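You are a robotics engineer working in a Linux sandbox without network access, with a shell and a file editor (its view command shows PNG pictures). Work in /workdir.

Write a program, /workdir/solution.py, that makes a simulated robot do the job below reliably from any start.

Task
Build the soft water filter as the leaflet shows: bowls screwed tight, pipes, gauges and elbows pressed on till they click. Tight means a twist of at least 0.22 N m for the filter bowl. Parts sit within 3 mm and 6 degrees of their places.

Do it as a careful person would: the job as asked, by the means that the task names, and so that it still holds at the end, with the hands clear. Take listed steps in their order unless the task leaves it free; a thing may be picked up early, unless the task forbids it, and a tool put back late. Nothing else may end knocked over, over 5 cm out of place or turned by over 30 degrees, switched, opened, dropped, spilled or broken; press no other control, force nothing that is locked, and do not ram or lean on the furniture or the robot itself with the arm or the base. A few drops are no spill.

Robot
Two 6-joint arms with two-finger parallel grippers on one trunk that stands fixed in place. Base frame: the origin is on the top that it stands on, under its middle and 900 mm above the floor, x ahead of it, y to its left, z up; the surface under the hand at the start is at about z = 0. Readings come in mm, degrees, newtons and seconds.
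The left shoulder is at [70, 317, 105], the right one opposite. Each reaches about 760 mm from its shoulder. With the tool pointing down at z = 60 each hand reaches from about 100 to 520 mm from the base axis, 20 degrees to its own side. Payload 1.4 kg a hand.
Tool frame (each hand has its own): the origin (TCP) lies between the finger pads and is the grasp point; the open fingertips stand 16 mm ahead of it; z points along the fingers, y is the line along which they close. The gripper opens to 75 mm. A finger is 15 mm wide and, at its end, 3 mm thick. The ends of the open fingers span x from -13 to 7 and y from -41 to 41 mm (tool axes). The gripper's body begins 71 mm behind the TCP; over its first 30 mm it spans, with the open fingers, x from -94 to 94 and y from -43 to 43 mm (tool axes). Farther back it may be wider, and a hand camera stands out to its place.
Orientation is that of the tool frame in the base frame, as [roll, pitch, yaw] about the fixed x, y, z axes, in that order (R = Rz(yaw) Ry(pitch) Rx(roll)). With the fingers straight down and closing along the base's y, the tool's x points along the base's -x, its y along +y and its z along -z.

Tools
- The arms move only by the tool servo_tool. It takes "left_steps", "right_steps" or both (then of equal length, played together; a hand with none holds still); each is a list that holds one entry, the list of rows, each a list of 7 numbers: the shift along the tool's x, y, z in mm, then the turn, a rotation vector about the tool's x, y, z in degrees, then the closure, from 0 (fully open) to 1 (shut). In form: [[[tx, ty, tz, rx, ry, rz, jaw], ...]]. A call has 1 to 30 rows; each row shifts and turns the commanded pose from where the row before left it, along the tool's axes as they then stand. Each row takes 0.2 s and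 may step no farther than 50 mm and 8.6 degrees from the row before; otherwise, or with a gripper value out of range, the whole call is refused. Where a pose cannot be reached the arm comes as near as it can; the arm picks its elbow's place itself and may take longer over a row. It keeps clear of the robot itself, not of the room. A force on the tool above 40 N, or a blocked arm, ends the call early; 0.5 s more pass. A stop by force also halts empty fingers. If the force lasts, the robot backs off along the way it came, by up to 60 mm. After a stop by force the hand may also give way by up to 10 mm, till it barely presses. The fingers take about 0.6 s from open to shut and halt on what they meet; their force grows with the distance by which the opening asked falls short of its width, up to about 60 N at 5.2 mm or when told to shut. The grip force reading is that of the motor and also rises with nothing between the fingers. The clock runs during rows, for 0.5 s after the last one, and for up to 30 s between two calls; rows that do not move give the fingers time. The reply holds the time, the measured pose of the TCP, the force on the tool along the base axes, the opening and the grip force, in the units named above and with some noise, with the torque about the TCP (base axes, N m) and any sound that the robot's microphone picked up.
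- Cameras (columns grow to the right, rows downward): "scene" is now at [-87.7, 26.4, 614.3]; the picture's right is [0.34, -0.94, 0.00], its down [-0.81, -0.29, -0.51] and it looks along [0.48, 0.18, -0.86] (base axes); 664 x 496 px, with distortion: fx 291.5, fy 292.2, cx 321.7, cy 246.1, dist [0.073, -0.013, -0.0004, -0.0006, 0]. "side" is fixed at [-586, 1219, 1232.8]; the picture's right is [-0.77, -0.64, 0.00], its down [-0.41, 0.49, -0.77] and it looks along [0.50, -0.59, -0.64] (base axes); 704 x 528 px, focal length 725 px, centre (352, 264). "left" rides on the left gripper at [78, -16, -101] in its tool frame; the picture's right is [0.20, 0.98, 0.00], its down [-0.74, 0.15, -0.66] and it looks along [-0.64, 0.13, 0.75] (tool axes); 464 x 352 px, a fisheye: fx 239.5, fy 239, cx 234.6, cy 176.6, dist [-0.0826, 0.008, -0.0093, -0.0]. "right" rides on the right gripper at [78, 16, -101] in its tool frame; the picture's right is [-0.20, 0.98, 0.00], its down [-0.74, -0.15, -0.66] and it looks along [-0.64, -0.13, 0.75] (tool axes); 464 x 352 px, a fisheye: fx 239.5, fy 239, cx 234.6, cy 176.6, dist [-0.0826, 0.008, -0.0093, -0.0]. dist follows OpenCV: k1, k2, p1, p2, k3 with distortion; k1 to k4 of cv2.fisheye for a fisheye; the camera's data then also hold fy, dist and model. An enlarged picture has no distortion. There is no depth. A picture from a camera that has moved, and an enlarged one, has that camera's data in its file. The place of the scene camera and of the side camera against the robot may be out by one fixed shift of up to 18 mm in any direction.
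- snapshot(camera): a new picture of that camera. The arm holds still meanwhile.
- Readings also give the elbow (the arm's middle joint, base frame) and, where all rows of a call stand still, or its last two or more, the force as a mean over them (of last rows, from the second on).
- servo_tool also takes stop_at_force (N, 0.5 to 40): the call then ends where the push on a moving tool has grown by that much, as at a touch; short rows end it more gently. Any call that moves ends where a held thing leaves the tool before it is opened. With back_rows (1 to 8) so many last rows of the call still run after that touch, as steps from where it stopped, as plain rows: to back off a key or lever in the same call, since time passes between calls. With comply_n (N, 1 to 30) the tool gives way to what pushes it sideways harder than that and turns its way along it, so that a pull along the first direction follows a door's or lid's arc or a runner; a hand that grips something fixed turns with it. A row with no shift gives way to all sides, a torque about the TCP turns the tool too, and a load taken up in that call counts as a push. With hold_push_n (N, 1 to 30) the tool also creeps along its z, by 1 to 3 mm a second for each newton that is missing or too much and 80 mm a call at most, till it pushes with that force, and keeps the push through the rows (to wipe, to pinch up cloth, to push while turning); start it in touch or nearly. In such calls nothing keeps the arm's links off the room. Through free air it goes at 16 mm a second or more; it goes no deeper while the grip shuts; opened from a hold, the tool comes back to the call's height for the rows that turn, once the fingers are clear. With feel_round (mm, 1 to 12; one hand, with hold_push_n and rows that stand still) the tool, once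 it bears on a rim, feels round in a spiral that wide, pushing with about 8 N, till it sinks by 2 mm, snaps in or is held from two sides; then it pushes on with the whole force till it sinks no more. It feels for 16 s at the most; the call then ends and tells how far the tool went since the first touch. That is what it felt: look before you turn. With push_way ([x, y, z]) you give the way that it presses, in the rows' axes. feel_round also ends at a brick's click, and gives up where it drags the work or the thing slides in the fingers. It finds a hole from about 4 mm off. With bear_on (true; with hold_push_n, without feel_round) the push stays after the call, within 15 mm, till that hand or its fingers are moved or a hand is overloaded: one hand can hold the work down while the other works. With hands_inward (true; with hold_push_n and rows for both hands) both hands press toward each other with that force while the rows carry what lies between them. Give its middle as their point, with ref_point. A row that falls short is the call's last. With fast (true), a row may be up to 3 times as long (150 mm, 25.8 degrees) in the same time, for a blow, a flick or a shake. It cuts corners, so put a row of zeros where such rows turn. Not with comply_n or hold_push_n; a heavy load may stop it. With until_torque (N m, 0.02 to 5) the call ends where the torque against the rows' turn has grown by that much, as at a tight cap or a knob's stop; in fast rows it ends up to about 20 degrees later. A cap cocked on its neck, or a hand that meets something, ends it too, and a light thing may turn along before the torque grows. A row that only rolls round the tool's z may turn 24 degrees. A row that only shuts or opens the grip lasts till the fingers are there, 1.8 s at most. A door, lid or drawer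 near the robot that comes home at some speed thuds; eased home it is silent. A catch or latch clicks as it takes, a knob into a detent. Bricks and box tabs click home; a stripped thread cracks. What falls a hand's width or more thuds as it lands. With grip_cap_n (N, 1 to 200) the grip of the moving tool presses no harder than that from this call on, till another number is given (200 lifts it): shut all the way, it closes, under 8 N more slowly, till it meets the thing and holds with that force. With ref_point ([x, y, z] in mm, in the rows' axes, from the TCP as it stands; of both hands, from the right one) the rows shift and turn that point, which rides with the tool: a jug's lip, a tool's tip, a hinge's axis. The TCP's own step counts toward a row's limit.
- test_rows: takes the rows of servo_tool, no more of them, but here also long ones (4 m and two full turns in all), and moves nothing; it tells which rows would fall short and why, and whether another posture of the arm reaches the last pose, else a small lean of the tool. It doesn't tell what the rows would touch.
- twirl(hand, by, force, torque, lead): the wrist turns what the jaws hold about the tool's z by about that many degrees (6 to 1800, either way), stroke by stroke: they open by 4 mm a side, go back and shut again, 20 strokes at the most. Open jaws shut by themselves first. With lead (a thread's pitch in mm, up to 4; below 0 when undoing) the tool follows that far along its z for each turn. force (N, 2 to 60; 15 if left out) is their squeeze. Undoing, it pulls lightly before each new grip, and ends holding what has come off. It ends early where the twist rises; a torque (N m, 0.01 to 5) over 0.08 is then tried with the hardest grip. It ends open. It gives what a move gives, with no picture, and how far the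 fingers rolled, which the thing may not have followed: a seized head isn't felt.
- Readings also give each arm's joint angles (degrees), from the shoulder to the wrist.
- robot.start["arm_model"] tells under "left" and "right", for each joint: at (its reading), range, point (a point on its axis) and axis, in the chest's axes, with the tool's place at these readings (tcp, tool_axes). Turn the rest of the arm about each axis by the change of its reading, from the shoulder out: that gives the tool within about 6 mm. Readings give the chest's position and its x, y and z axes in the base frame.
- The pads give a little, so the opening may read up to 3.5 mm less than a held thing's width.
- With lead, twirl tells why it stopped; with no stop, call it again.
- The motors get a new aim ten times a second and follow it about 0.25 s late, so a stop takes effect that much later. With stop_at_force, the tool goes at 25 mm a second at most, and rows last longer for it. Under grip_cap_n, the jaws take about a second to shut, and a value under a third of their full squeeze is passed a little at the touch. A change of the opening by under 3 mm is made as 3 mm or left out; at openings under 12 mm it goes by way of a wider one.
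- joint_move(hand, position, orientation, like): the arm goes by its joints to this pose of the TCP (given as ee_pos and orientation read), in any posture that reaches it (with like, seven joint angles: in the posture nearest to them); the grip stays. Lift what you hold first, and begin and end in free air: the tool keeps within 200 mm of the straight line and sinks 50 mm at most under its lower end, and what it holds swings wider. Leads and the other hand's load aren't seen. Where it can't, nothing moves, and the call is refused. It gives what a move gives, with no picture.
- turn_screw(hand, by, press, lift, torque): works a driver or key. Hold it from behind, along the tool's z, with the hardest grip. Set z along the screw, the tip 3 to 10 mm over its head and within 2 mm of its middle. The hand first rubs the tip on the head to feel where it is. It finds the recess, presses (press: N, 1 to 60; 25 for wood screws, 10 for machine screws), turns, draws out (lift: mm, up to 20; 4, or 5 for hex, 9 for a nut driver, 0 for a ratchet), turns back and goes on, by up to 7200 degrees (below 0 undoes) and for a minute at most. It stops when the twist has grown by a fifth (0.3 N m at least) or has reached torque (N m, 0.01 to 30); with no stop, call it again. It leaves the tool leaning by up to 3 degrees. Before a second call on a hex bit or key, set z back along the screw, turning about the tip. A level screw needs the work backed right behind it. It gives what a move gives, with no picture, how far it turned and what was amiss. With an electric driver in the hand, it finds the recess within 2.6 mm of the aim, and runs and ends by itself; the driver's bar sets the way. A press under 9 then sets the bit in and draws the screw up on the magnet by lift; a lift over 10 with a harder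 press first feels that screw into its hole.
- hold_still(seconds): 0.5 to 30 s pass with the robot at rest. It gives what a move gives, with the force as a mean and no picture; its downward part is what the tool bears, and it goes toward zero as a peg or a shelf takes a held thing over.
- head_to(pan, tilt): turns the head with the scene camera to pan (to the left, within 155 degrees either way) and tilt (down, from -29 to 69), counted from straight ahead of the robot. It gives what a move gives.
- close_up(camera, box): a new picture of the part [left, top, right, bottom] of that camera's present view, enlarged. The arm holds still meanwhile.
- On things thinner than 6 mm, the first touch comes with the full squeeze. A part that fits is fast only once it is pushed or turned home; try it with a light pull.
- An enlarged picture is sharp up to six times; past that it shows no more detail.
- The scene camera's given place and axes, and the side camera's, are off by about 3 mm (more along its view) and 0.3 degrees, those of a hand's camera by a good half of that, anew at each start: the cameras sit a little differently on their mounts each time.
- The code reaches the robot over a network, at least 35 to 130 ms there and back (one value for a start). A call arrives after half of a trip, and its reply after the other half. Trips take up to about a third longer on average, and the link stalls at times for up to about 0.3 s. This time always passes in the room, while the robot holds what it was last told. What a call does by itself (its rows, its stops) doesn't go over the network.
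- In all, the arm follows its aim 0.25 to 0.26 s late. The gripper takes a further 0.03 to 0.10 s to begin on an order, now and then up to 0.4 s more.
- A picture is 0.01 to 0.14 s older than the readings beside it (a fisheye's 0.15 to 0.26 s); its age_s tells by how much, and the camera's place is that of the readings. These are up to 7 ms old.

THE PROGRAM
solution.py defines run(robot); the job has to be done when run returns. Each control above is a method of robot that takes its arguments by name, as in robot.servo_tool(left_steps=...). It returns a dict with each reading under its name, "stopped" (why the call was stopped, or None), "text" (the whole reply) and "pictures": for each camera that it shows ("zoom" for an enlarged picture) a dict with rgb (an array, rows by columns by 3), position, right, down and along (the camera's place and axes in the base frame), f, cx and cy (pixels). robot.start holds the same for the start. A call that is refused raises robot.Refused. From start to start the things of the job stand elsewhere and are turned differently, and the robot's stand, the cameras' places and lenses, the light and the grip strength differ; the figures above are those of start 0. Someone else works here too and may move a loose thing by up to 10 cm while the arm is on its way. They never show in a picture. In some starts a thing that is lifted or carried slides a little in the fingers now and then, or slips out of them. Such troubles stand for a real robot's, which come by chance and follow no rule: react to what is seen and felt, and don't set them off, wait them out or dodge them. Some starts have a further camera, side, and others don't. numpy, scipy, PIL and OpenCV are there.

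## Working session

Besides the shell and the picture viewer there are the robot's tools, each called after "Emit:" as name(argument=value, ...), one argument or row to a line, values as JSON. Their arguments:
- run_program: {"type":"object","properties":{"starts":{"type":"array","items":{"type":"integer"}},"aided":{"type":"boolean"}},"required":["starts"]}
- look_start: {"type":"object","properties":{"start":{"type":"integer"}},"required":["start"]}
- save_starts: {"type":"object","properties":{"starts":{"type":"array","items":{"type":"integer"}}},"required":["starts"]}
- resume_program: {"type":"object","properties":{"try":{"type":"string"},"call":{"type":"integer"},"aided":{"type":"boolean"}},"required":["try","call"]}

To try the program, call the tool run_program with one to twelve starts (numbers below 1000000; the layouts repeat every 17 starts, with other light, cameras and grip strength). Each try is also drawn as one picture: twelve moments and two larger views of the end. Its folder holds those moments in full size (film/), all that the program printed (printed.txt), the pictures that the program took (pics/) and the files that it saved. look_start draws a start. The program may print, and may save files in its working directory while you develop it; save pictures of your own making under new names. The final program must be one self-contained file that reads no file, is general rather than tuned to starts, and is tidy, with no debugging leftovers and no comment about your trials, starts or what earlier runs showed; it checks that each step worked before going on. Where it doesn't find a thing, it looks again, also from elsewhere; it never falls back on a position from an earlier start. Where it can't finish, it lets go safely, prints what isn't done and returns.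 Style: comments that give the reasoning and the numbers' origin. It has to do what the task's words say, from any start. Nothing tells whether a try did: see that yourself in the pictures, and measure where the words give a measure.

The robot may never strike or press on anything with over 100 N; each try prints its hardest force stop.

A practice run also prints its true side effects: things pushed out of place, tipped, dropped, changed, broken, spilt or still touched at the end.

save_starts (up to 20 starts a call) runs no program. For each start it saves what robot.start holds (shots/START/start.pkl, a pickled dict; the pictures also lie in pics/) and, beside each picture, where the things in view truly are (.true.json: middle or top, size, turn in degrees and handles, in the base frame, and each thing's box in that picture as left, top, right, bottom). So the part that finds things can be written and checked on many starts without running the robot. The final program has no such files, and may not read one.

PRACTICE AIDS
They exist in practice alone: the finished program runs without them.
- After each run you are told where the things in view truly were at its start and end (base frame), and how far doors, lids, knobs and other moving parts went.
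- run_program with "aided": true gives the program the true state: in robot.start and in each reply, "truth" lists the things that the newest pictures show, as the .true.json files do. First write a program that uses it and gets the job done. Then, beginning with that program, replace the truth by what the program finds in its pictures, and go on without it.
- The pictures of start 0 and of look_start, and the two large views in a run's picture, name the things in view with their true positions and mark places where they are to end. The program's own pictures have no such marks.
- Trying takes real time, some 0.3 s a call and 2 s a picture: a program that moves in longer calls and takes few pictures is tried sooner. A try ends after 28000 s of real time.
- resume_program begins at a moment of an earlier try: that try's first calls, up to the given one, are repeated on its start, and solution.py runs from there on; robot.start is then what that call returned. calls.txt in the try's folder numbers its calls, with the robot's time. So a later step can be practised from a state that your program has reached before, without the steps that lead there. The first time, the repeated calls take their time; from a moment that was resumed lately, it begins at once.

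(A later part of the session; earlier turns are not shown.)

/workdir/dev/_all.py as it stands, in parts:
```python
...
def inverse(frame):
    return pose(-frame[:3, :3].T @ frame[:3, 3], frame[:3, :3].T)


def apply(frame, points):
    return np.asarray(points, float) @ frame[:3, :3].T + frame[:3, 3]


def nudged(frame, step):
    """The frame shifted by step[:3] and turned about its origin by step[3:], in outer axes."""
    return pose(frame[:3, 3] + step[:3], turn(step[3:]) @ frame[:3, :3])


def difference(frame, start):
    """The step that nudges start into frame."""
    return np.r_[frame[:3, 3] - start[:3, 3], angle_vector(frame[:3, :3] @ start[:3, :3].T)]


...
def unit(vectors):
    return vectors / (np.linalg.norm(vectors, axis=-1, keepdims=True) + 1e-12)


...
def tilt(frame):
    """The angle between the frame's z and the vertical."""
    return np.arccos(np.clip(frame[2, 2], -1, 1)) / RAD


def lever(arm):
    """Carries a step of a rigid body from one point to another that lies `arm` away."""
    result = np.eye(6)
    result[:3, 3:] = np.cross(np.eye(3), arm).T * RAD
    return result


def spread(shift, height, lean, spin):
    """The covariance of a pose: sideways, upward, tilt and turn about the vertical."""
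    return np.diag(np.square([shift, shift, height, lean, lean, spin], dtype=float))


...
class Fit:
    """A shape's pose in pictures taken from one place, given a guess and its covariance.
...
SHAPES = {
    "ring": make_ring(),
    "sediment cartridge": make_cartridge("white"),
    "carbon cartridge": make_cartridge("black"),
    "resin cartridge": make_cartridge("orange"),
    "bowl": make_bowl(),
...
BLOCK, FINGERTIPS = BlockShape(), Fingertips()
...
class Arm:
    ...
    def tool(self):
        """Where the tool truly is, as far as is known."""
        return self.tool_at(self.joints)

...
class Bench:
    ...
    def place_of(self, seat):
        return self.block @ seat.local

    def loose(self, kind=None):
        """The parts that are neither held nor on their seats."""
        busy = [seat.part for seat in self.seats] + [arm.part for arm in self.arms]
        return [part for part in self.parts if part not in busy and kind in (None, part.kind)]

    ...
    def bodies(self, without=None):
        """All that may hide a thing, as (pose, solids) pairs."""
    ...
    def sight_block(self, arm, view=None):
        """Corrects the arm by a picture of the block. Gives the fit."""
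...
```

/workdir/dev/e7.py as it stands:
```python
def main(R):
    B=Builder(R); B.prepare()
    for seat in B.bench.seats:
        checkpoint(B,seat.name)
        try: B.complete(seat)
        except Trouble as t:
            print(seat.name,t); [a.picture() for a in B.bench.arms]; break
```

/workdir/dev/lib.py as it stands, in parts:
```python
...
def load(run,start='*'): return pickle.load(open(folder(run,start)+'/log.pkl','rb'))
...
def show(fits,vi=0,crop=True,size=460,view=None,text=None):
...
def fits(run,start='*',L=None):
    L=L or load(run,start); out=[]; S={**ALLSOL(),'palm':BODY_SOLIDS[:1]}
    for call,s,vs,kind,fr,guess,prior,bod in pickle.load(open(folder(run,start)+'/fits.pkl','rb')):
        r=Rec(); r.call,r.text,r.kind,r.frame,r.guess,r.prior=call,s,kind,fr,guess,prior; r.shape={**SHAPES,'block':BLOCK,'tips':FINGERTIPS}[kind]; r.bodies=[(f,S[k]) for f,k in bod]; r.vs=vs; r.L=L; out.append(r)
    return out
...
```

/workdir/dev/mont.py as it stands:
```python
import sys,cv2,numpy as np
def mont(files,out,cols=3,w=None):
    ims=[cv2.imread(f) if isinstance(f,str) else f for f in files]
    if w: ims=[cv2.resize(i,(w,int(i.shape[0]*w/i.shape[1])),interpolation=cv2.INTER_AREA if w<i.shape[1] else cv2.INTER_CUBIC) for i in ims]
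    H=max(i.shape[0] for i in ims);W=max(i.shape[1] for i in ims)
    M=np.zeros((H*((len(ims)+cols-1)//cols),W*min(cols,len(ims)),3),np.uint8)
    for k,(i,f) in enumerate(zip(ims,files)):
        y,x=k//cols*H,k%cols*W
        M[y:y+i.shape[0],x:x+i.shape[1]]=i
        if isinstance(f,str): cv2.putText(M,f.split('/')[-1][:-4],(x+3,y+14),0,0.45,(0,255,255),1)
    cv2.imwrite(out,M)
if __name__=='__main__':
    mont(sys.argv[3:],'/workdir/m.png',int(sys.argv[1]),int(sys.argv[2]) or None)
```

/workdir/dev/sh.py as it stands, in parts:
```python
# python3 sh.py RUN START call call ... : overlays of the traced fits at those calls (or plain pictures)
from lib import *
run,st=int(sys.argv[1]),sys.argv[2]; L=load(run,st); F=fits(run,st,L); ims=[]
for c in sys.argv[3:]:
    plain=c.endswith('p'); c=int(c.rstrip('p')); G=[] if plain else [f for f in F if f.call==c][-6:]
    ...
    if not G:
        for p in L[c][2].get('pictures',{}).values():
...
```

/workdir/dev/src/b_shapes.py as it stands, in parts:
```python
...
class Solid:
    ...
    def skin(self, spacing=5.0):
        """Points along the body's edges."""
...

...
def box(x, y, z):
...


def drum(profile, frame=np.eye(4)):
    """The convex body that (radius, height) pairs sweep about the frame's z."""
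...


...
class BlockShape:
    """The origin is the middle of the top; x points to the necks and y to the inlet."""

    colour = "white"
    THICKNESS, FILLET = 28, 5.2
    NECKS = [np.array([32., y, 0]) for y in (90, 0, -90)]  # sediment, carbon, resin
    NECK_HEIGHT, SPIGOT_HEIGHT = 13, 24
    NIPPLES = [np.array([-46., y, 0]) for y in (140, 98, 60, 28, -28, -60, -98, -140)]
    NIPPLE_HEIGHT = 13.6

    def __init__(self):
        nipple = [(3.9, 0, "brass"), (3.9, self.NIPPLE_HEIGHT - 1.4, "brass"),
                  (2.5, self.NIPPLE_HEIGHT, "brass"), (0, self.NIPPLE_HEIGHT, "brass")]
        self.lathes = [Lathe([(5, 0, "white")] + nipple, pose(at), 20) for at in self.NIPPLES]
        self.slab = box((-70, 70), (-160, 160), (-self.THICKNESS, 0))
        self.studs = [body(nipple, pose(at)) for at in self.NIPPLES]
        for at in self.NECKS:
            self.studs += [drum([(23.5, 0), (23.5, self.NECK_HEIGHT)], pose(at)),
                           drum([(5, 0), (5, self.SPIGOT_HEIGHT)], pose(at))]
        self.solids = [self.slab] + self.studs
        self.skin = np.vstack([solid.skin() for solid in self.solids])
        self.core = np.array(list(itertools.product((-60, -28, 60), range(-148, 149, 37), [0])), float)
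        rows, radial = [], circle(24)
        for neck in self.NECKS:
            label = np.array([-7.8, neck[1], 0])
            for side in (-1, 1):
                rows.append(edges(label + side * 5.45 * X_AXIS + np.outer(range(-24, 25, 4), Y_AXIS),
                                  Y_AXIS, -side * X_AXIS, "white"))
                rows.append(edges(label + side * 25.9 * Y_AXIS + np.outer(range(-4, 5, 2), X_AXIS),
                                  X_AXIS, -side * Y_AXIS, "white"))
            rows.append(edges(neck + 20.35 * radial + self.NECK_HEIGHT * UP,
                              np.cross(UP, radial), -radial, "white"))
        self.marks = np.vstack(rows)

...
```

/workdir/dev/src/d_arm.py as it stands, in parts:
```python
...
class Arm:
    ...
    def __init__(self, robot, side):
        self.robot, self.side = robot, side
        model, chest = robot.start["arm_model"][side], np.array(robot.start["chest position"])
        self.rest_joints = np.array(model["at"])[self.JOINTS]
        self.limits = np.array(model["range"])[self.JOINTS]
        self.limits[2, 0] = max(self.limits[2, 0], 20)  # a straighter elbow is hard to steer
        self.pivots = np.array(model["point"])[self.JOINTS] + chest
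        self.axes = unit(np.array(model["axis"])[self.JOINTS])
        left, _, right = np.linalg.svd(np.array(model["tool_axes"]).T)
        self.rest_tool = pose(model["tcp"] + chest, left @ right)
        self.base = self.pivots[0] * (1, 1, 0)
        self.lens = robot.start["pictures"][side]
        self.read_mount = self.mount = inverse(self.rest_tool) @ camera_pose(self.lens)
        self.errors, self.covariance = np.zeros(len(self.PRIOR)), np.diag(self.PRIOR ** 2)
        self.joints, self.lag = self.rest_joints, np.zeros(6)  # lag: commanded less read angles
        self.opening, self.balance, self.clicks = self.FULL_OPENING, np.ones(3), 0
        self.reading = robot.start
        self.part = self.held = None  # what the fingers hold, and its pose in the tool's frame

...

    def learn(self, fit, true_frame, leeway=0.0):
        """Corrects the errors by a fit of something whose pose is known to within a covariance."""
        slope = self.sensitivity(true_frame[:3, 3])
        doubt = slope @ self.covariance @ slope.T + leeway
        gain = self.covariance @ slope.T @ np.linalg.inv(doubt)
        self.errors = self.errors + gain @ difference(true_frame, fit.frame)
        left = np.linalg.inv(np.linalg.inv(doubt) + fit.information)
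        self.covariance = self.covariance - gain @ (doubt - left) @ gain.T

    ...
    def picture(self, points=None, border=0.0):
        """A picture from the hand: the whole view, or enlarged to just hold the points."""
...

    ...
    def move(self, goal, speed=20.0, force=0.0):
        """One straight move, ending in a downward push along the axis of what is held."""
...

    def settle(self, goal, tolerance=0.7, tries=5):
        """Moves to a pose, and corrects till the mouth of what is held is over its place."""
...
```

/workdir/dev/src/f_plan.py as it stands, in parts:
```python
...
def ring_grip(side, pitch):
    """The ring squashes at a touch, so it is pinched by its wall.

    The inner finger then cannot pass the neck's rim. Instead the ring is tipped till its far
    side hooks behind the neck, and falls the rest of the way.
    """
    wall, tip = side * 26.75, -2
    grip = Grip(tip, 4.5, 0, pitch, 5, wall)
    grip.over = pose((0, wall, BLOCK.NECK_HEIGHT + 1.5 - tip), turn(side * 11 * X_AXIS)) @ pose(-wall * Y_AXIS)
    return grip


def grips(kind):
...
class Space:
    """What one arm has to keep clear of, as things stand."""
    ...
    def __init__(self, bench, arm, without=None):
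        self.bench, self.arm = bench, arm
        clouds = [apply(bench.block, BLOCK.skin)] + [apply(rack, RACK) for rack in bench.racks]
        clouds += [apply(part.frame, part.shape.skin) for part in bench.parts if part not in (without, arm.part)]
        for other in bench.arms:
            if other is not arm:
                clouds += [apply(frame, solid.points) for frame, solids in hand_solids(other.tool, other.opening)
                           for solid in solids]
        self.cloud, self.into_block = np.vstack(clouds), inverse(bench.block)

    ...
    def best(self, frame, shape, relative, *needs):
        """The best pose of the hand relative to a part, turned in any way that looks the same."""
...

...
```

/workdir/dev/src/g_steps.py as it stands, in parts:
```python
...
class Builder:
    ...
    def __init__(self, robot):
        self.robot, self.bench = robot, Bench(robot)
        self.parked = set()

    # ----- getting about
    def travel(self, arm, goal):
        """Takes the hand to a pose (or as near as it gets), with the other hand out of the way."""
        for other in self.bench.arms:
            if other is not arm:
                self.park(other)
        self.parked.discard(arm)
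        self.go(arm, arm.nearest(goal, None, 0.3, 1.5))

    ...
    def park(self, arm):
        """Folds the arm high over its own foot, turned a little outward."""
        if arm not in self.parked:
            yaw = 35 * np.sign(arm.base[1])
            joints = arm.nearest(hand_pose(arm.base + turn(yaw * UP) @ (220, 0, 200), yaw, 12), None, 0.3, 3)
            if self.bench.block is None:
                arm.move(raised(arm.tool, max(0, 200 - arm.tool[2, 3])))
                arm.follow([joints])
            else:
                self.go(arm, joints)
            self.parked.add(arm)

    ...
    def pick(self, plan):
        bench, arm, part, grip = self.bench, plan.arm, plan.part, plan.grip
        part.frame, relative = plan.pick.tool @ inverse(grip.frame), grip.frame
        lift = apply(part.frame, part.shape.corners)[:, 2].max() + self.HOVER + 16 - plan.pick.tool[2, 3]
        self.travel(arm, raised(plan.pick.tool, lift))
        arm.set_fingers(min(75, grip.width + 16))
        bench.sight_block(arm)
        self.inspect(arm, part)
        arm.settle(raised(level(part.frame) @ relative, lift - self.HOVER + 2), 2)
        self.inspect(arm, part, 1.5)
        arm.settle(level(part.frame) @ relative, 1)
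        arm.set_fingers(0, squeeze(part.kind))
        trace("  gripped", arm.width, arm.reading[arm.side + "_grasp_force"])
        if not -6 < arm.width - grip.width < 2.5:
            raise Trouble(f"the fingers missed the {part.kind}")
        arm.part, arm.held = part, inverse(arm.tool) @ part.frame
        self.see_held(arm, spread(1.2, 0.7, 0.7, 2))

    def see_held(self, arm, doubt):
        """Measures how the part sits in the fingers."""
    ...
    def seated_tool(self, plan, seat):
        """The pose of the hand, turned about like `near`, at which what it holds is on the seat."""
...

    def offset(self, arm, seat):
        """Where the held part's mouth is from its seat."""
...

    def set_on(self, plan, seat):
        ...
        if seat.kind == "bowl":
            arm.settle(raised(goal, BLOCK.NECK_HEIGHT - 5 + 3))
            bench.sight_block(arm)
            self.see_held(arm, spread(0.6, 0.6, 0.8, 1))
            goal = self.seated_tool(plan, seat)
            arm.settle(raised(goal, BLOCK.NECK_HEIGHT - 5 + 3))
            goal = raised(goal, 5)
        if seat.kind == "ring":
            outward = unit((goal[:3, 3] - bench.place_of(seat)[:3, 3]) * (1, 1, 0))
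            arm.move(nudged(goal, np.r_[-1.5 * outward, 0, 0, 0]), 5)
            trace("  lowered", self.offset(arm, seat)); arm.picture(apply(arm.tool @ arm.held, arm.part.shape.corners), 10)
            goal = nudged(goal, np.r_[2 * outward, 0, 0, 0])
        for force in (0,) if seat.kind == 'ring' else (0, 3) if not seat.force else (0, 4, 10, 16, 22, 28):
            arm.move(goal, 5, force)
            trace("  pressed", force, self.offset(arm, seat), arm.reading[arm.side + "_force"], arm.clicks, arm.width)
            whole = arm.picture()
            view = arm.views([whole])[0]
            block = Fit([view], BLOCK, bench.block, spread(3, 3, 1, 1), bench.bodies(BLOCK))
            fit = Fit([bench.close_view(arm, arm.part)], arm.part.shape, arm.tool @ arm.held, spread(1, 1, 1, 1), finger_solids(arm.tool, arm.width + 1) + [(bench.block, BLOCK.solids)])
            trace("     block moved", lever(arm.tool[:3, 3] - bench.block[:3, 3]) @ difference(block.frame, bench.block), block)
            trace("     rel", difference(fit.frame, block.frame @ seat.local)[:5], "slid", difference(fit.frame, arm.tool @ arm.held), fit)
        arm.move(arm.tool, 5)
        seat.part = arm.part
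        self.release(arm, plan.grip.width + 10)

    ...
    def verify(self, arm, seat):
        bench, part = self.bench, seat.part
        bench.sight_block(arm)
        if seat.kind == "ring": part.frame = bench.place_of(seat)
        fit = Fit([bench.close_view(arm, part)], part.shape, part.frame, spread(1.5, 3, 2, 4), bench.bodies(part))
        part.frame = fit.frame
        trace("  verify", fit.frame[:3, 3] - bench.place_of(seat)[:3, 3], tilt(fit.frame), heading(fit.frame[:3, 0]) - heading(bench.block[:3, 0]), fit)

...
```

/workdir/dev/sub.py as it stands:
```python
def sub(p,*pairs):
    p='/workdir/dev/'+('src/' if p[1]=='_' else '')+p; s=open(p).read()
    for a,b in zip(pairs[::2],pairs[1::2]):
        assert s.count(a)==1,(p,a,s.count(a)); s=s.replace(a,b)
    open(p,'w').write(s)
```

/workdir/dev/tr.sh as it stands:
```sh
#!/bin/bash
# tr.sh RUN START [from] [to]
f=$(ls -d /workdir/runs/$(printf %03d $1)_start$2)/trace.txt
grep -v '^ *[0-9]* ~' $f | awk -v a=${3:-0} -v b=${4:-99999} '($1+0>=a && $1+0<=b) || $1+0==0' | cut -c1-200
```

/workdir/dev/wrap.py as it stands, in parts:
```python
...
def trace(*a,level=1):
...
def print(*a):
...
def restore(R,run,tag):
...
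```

```bash
cd /workdir/dev && ./tr.sh 15 3 50 | head -90
```

```text
  50    found bowl [438.3 577.4   9.4] 0.69
  50    checkpoint sediment sealing ring 50
  50  SEAT sediment sealing ring left [ 336.1 -148.    16.5] pitch 22 yaw -45.0 30.1 cost 1.4 3.4
  54    block left [0. 0. 0. 0. 0. 0.] s0.00 c0.00 v0.00 q0.00 n0
  55    inspect ring [-1.1 -2.2  2.  -0.9 -0.  -0. ] [ 335.  -150.1   18.5] s0.94 c0.84 v0.86 q0.83 n103
  59    inspect ring [-0.1 -0.2  0.7 -0.1  0.  -0. ] [ 335.9 -149.2   17.1] s0.95 c0.83 v0.84 q0.84 n103
  61    gripped 3.7 13.8
  62    held ring [-0.2 -0.2  0.8  0.1 -0.3  0. ] [ 2.1 26.  13.6] s0.95 c0.77 v0.66 q0.80 n81
  65    block left [-0.9  0.2 -0.8  0.1  0.2  0.1] s0.95 c0.92 v0.46 q0.83 n235
  66    held ring [ 0.1 -0.1  0.2  0.1 -0.5  0.1] [ 2.  25.8 13.4] s1.00 c0.95 v0.66 q0.96 n85
  66    offset [ 0.8  0.4 22.9]
  69    block left [ 0.2  0.   0.3  0.1 -0.   0. ] s0.96 c0.93 v0.46 q0.83 n232
  70    held ring [-0.   0.1 -0.2 -0.1  0.4 -0.1] [ 2.1 25.9 13.5] s1.00 c0.93 v0.66 q0.95 n85
  70    offset [0.1 0.4 9.4]
  71    lowered [-1.5  1.5 14.9]
  73    pressed 0 [-1.6 -0.2 14.6] [-1.9, 1.4, 7.7] 0 3.7
  75       block moved [-0.5 -1.6 -0.6  0.1 -0.  -0.2] s0.94 c0.91 v0.45 q0.78 n220
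  75       rel [ -1.4   1.   14.8 -10.6  -2.7] slid [ 0.1  0.1 -0.1  0.1 -0.1  0. ] s1.00 c0.93 v0.53 q0.95 n68
  79    block left [-0.2 -0.8 -0.   0.1  0.  -0.1] s0.96 c0.90 v0.46 q0.83 n240
  80    verify [-1.   3.1  5.3] 10.6 0.63 s0.68 c0.64 v0.46 q0.47 n40
  80    checkpoint carbon sealing ring 80
  80  SEAT carbon sealing ring left [ 335.8 -232.1   16.5] pitch 38 yaw -15.0 30.1 cost 1.6 3.0
  83    block left [0. 0. 0. 0. 0. 0.] s0.00 c0.00 v0.01 q0.00 n0
  84    inspect ring [-0.5 -3.   0.9 -0.3  0.3 -0. ] [ 335.2 -235.    17.4] s0.96 c0.87 v0.96 q0.87 n118
  89    inspect ring [-0.  -0.3  0.  -0.2 -0.   0. ] [ 335.5 -234.8   16.6] s0.98 c0.76 v0.91 q0.82 n115
  95    gripped 3.9 18.4
  96    held ring [ 2.1  0.2  2.2 -2.3 -0.4  0.1] [  1.8 -24.7  15.8] s0.59 c0.57 v0.77 q0.41 n58
  99    block left [-0.1  1.2 -0.7 -0.   0.   0.3] s0.92 c0.89 v0.68 q0.85 n289
 100    held ring [ 0.6 -1.3  1.2  0.1 -3.8 -1. ] [  1.  -25.8  14.5] s0.67 c0.75 v0.77 q0.55 n66
 100    offset [-0.9 -1.6 22.3]
 103    block left [-0.3 -0.5 -0.1  0.   0.  -0.1] s0.92 c0.87 v0.67 q0.84 n287
 104    held ring [-0.4 -1.   1.4  0.5 -2.5 -0.8] [  0.9 -26.1  12.8] s0.99 c0.82 v0.76 q0.87 n96
 104    offset [-0.6 -0.5 12.2]
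 105    lowered [ 0.4  0.8 14.6]
 107    pressed 0 [ 0.2  0.9 15.1] [1.0, -1.5, 2.5] 0 3.9
 109       block moved [-0.   0.9 -0.1 -0.1  0.   0.2] s0.90 c0.84 v0.68 q0.80 n281
 109       rel [-0.4 -0.  15.1 10.5  2.1] slid [-0.4 -0.1  0.1  0.2  0.1  0. ] s0.99 c0.94 v0.56 q0.95 n71
 113    block left [ 0.1  0.5  0.3  0.  -0.   0.1] s0.96 c0.91 v0.64 q0.90 n285
 114    verify [-0.1  1.3 -0.3] 1.4 -0.08 s0.88 c0.98 v0.13 q0.23 n15
 114    checkpoint resin sealing ring 114
 114  SEAT resin sealing ring right [ 435.6 -232.2   16.5] pitch 38 yaw -45.0 45.1 cost 1.9 2.8
 118    block right [0. 0. 0. 0. 0. 0.] s0.00 c0.00 v0.00 q0.00 n0
 119    inspect ring [ 2.   1.7 -3.4 -0.7  0.1  0. ] [ 437.6 -230.5   13.1] s0.98 c0.88 v1.00 q0.89 n125
 122    inspect ring [-0.3  0.6 -0.  -0.  -0.1  0. ] [ 437.8 -230.6   16. ] s0.95 c0.79 v0.91 q0.81 n111
 124    gripped 3.9 14.3
 125    held ring [ 0.1 -1.2  0.9  1.1 -1.   0.1] [ 2.7 26.  14.1] s0.86 c0.86 v0.77 q0.77 n85
 128    block right [-2.   0.6 -0.3 -0.1  0.1  0.1] s0.88 c0.85 v0.89 q0.79 n363
 129    held ring [-0.1 -0.3 -0.1  0.  -0.   0. ] [ 3.  25.9 14. ] s0.99 c0.99 v0.78 q0.99 n99
 129    offset [ 2.1 -1.9 20.9]
 131    block right [-0.5  0.4 -0.  -0.1  0.  -0. ] s0.86 c0.86 v0.93 q0.78 n362
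 132    held ring [-0.1 -0.1  0.1 -0.   0.  -0. ] [ 3.1 25.9 13.9] s1.00 c0.96 v0.78 q0.97 n100
 132    offset [ 0.4 -1.4  9.7]
 134    block right [ 0.   0.2  0.2  0.  -0.   0. ] s0.88 c0.86 v0.93 q0.80 n372
 135    held ring [-0. -0.  0. -0.  0. -0.] [ 3.1 25.9 13.8] s1.00 c0.96 v0.78 q0.97 n100
 135    offset [ 0.1 -1.1  9.8]
 141    lowered [ 0.3  0.5 14.4]
 143    pressed 0 [ 2.1 -1.  14. ] [-1.6, -0.3, 2.6] 0 3.9
 145       block moved [ 1.6 -1.4 -0.4 -0.   0.  -0.2] s0.87 c0.84 v0.94 q0.78 n368
 145       rel [  0.7  -0.2  14.  -10.6  -4.8] slid [ 0.1  0.1 -0.1 -0.  -0.1  0. ] s0.98 c0.96 v0.51 q0.96 n64
 149    block right [ 1.6 -1.1  0.5  0.1 -0.1 -0.2] s0.89 c0.88 v0.89 q0.81 n363
 150    verify [ 1.1 -0.1 -0.2] 0.09 0.00 s1.00 c0.97 v0.20 q0.38 n25
 150    checkpoint resin cartridge 150
 150  # resin cartridge no plan
```

```bash
cd /workdir/dev && python3 sh.py 15 3 72p 75p 80 96 100 114 150 152p
```

```text
(no output)
```

View /workdir/m.png

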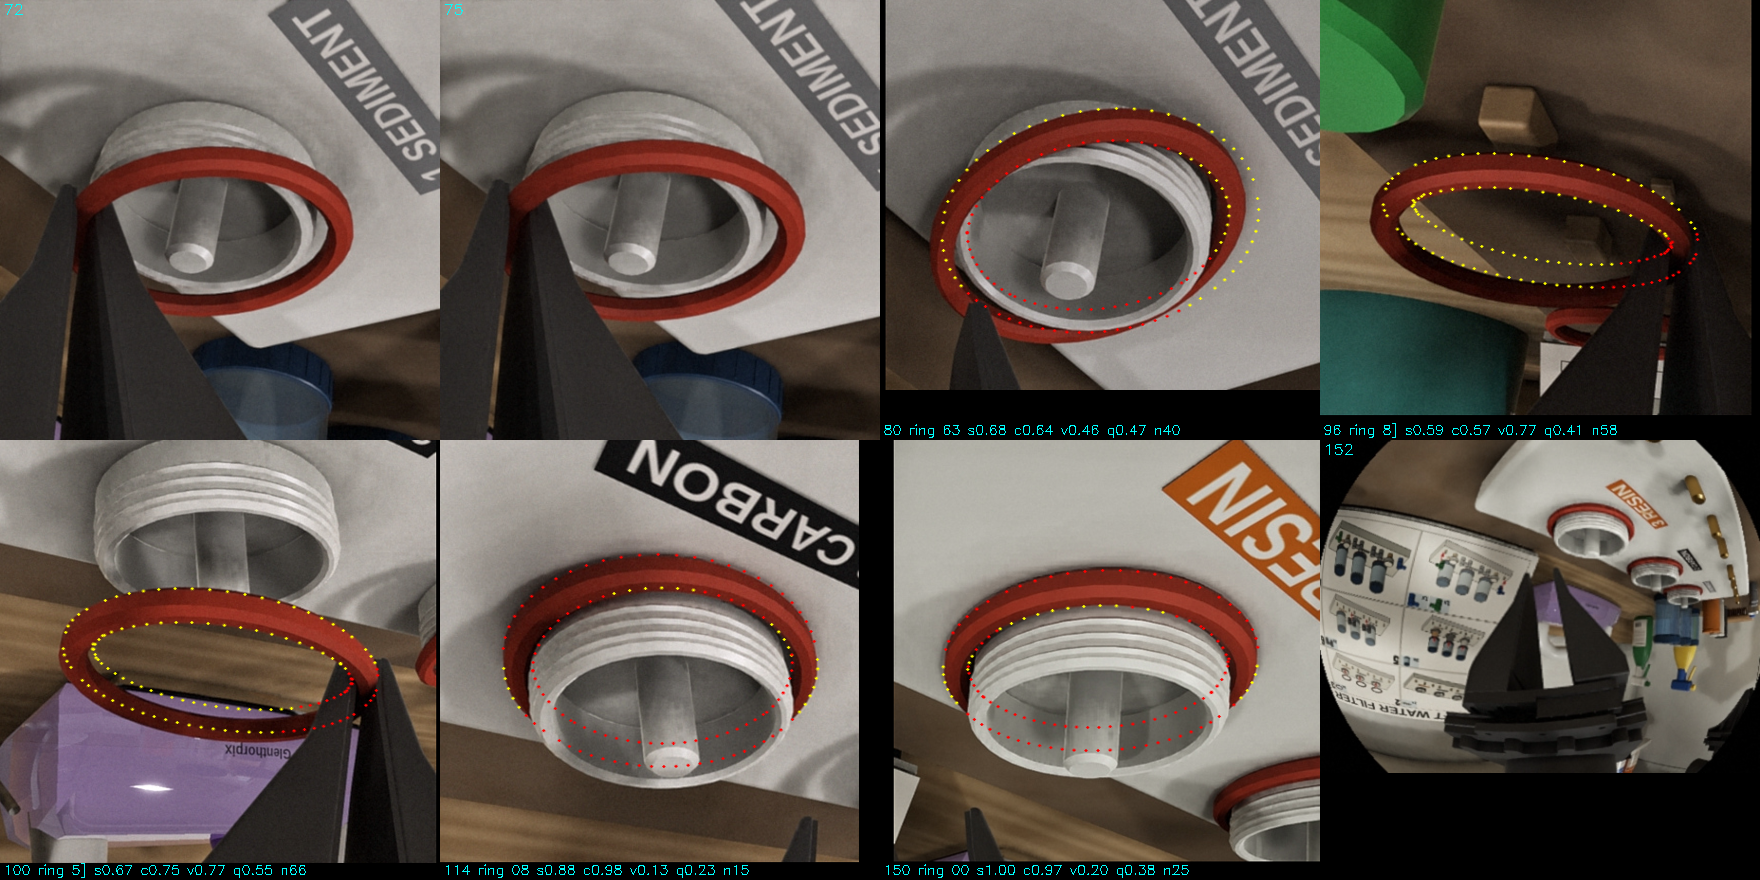

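```bash
cd /workdir/dev && cat > t17.py <<'E'
from lib import *
L=load(15,3); F=fits(15,3,L); ims=[]
for c in (114,150):
    f=[f for f in F if f.call==c][0]; blk=f.bodies[0][0]
    g=Fit(f.views,f.shape,f.guess,spread(1.5,3,2,1),[(blk,BLOCK.studs)]); print(g,apply(inverse(blk),g.frame[:3,3]),tilt(g.frame))
    b=Fit(f.views,BLOCK,blk,spread(1.5,3,.1,.1),[]); print(b,difference(b.frame,blk)); ims.append(show([g,b],crop=False,size=700))
mont(ims,'/workdir/m.png',2)
class Rb: pass
R=Rb(); R.start=L[0][2]; B=restore(R,'015_start3','resin cartridge'); b=B.bench
for p in b.parts: print(p.kind,p.frame[:3,3],round(tilt(p.frame),1))
seat=b.seats[3]; g=grips(seat.kind)[2]; a=b.arms[0]
print(Space(b,a).best(b.place_of(seat),SHAPES[seat.kind],g.frame,(47,37),28), Space(b,a,b.loose(seat.kind)[0]).best(b.loose(seat.kind)[0].frame,SHAPES[seat.kind],g.frame,(47,37),28), b.arms[1].tool[:3,3])
E
python3 t17.py
```

```text
s0.88 c0.95 v0.41 q0.69 n46 [32.1  1.3 -0.4] 0.7719666162350407
s0.98 c0.99 v0.13 q0.26 n60 [-0.4 -0.1  0.   0.  -0.  -0.1]
s0.88 c0.99 v0.41 q0.71 n46 [ 33.1 -90.1  -0.3] 0.27270204124850783
s0.94 c0.92 v0.15 q0.27 n67 [ 0.1 -0.4  0.   0.1 -0.  -0. ]
outlet elbow [ 245.7 -222.2    9.4] 0.3
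resin cartridge [344.8 401.6   9.2] 0.7
bowl [438.4 400.8   9.7] 0.2
link pipe [ 435.4 -142.2    9.4] 0.2
gauge [244.1 484.9   9.6] 0.4
sediment cartridge [344.1 485.7   9.5] 0.5
ring [362.9 188.5  37.2] 1.4
bowl [438.2 485.3   9.9] 0.2
ring [364.3  97.2  37.3] 0.1
link pipe [244.3 407.6   9.2] 0.2
carbon cartridge [343.3 569.8   9.5] 0.1
gauge [ 245.7 -152.5    9.6] 0.5
ring [361.7 280.3  42.7] 10.6
inlet elbow [242.9 561.9   9.4] 0.1
bowl [438.3 577.4   9.4] 0.6
None <lib.Option object at 0x7f8fd4972210> [377.7  74.3  86.7]
```

View /workdir/m.png

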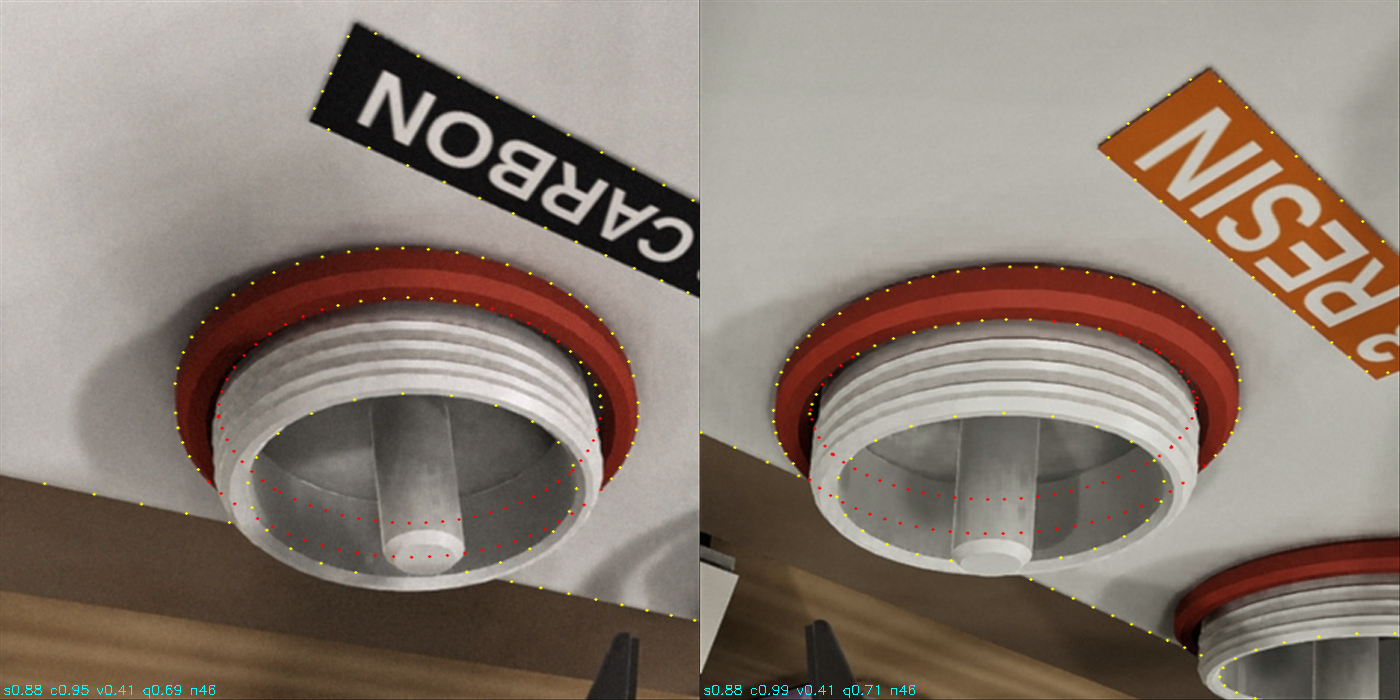

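```bash
cd /workdir/dev && python3 - <<'E'
from sub import sub
sub('b_shapes.py','THICKNESS, FILLET = 28, 5.2','THICKNESS, FILLET = 30, 5.2','NECK_HEIGHT, SPIGOT_HEIGHT = 13, 24','NECK_HEIGHT, SPIGOT_HEIGHT = 13, 22',
'''        self.solids = [self.slab] + self.studs
        self.skin = np.vstack([solid.skin() for solid in self.solids])
''','''        self.skin = np.vstack([solid.skin() for solid in [self.slab] + self.studs])
        # For hiding, the slab is lower, so that it doesn't hide what lies on it.
        self.solids = [box((-70, 70), (-160, 160), (-self.THICKNESS, -4))] + self.studs
''','drum([(23.5, 0), (23.5, self.NECK_HEIGHT)]','drum([(23.2, 0), (23.2, self.NECK_HEIGHT)]')
sub('d_arm.py','''        self.reading = robot.start
''','''        self.reading, self.parked = robot.start, False
''','''    def learn(self''','''    def slack(self, slide, swivel):
        """The covariance of what is held, which may slide and swivel between the pads."""
        tool = self.tool
        axes = lever((tool @ self.held)[:3, 3] - apply(tool, (0, 0, 10))) @ np.kron(np.eye(2), tool[:3, :3])
        return axes @ np.diag(np.square([slide, 0.6, slide, 1, swivel, 1 + swivel / 5])) @ axes.T

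    def learn(self''')
sub('f_plan.py','if other is not arm:','if other is not arm and other.parked:','BLOCK.NECK_HEIGHT + 1.5 - tip','BLOCK.NECK_HEIGHT + 2 - tip')
sub('g_steps.py','''        self.parked = set()
''','','self.parked.discard(arm)','arm.parked = False','if arm not in self.parked:','if not arm.parked:','self.parked.add(arm)','arm.parked = True',
'self.see_held(arm, spread(1.2, 0.7, 0.7, 2))','self.see_held(arm, arm.slack(1.5, 4))',
'''            bench.sight_block(arm)
            self.see_held(arm, spread(0.6, 0.6, 0.8, 1))
            goal = self.seated_tool(plan, seat)
            offset''','''            bench.sight_block(arm)
            self.see_held(arm, arm.slack(2, 4))
            goal = self.seated_tool(plan, seat)
            offset''',
'''            outward = unit((goal[:3, 3] - bench.place_of(seat)[:3, 3]) * (1, 1, 0))
            arm.move(nudged(goal, np.r_[-1.5 * outward, 0, 0, 0]), 5)
            trace("  lowered", self.offset(arm, seat)); arm.picture(apply(arm.tool @ arm.held, arm.part.shape.corners), 10)
            goal = nudged(goal, np.r_[2 * outward, 0, 0, 0])
''','''            arm.settle(goal)
            trace("  lowered", self.offset(arm, seat))
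''',"for force in (0,) if seat.kind == 'ring'","for force in () if seat.kind == 'ring'",'''        arm.move(arm.tool, 5)
''','''        if seat.kind != "ring": arm.move(arm.tool, 5)
''','spread(1.5, 3, 2, 4), bench.bodies(part))','spread(1.5, 3, 6 if seat.kind == "ring" else 2, 4), bench.bodies(part))')
E
./b.sh e7.py
```

```text
(no output)
```

Emit:
run_program(
  starts=[3],
)

```text
start 3: the program ran to its end; ended at 998 s after 734 calls; force stops 0; side effects: none; picture: runs/016_start3/film.png
truly, at the start (base frame, mm): filter block middle [335.0, 180.0, 35.0], turned -90.0 degrees; sealing ring middle [340.0, -155.0, 19.0], turned -90.0 degrees; sediment cartridge middle [350.0, 480.0, 47.0], turned -90.0 degrees; sealing ring middle [340.0, -240.0, 19.0], turned -90.0 degrees; carbon cartridge middle [350.0, 565.0, 47.0], turned -90.0 degrees; sealing ring middle [440.0, -240.0, 19.0], turned -90.0 degrees; resin cartridge middle [350.0, 395.0, 47.0], turned -90.0 degrees; filter bowl middle [445.0, 395.0, 55.0], turned -90.0 degrees; filter bowl middle [445.0, 480.0, 55.0], turned -90.0 degrees; filter bowl middle [445.0, 565.0, 55.0], turned -90.0 degrees; inlet elbow middle [250.0, 558.0, 26.0], turned -90.0 degrees; outlet elbow middle [250.0, -238.0, 26.0], turned -90.0 degrees; pressure gauge middle [250.0, 480.0, 27.0], turned -90.0 degrees; link pipe middle [250.0, 402.0, 25.0], turned -90.0 degrees; pressure gauge middle [250.0, -160.0, 27.0], turned -90.0 degrees; link pipe middle [440.0, -150.0, 25.0], turned -90.0 degrees
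truly, at the end (base frame, mm): filter block middle [335.0, 180.0, 35.0], turned -90.0 degrees; sealing ring middle [367.0, 271.0, 42.0], turned -29.0 degrees; sediment cartridge middle [367.0, 270.0, 77.0], turned -120.0 degrees; sealing ring middle [368.0, 180.0, 42.0], turned -42.0 degrees; carbon cartridge middle [368.0, 180.0, 77.0], turned -120.0 degrees; sealing ring middle [366.0, 90.0, 42.0], turned -16.0 degrees; resin cartridge middle [367.0, 90.0, 77.0], turned -135.0 degrees; filter bowl middle [368.0, 180.0, 98.0], turned -120.0 degrees; filter bowl middle [367.0, 90.0, 98.0], turned 149.0 degrees; filter bowl middle [367.0, 270.0, 98.0], turned -120.0 degrees; inlet elbow middle [289.0, 328.0, 56.0], turned -91.0 degrees; outlet elbow middle [290.0, 33.0, 56.0], turned -90.0 degrees; pressure gauge middle [289.0, 278.0, 57.0], turned -180.0 degrees; link pipe middle [289.0, 224.0, 55.0], turned -90.0 degrees; pressure gauge middle [289.0, 82.0, 57.0], turned -75.0 degrees; link pipe middle [289.0, 136.0, 56.0], turned -89.0 degrees
cpu 173
```

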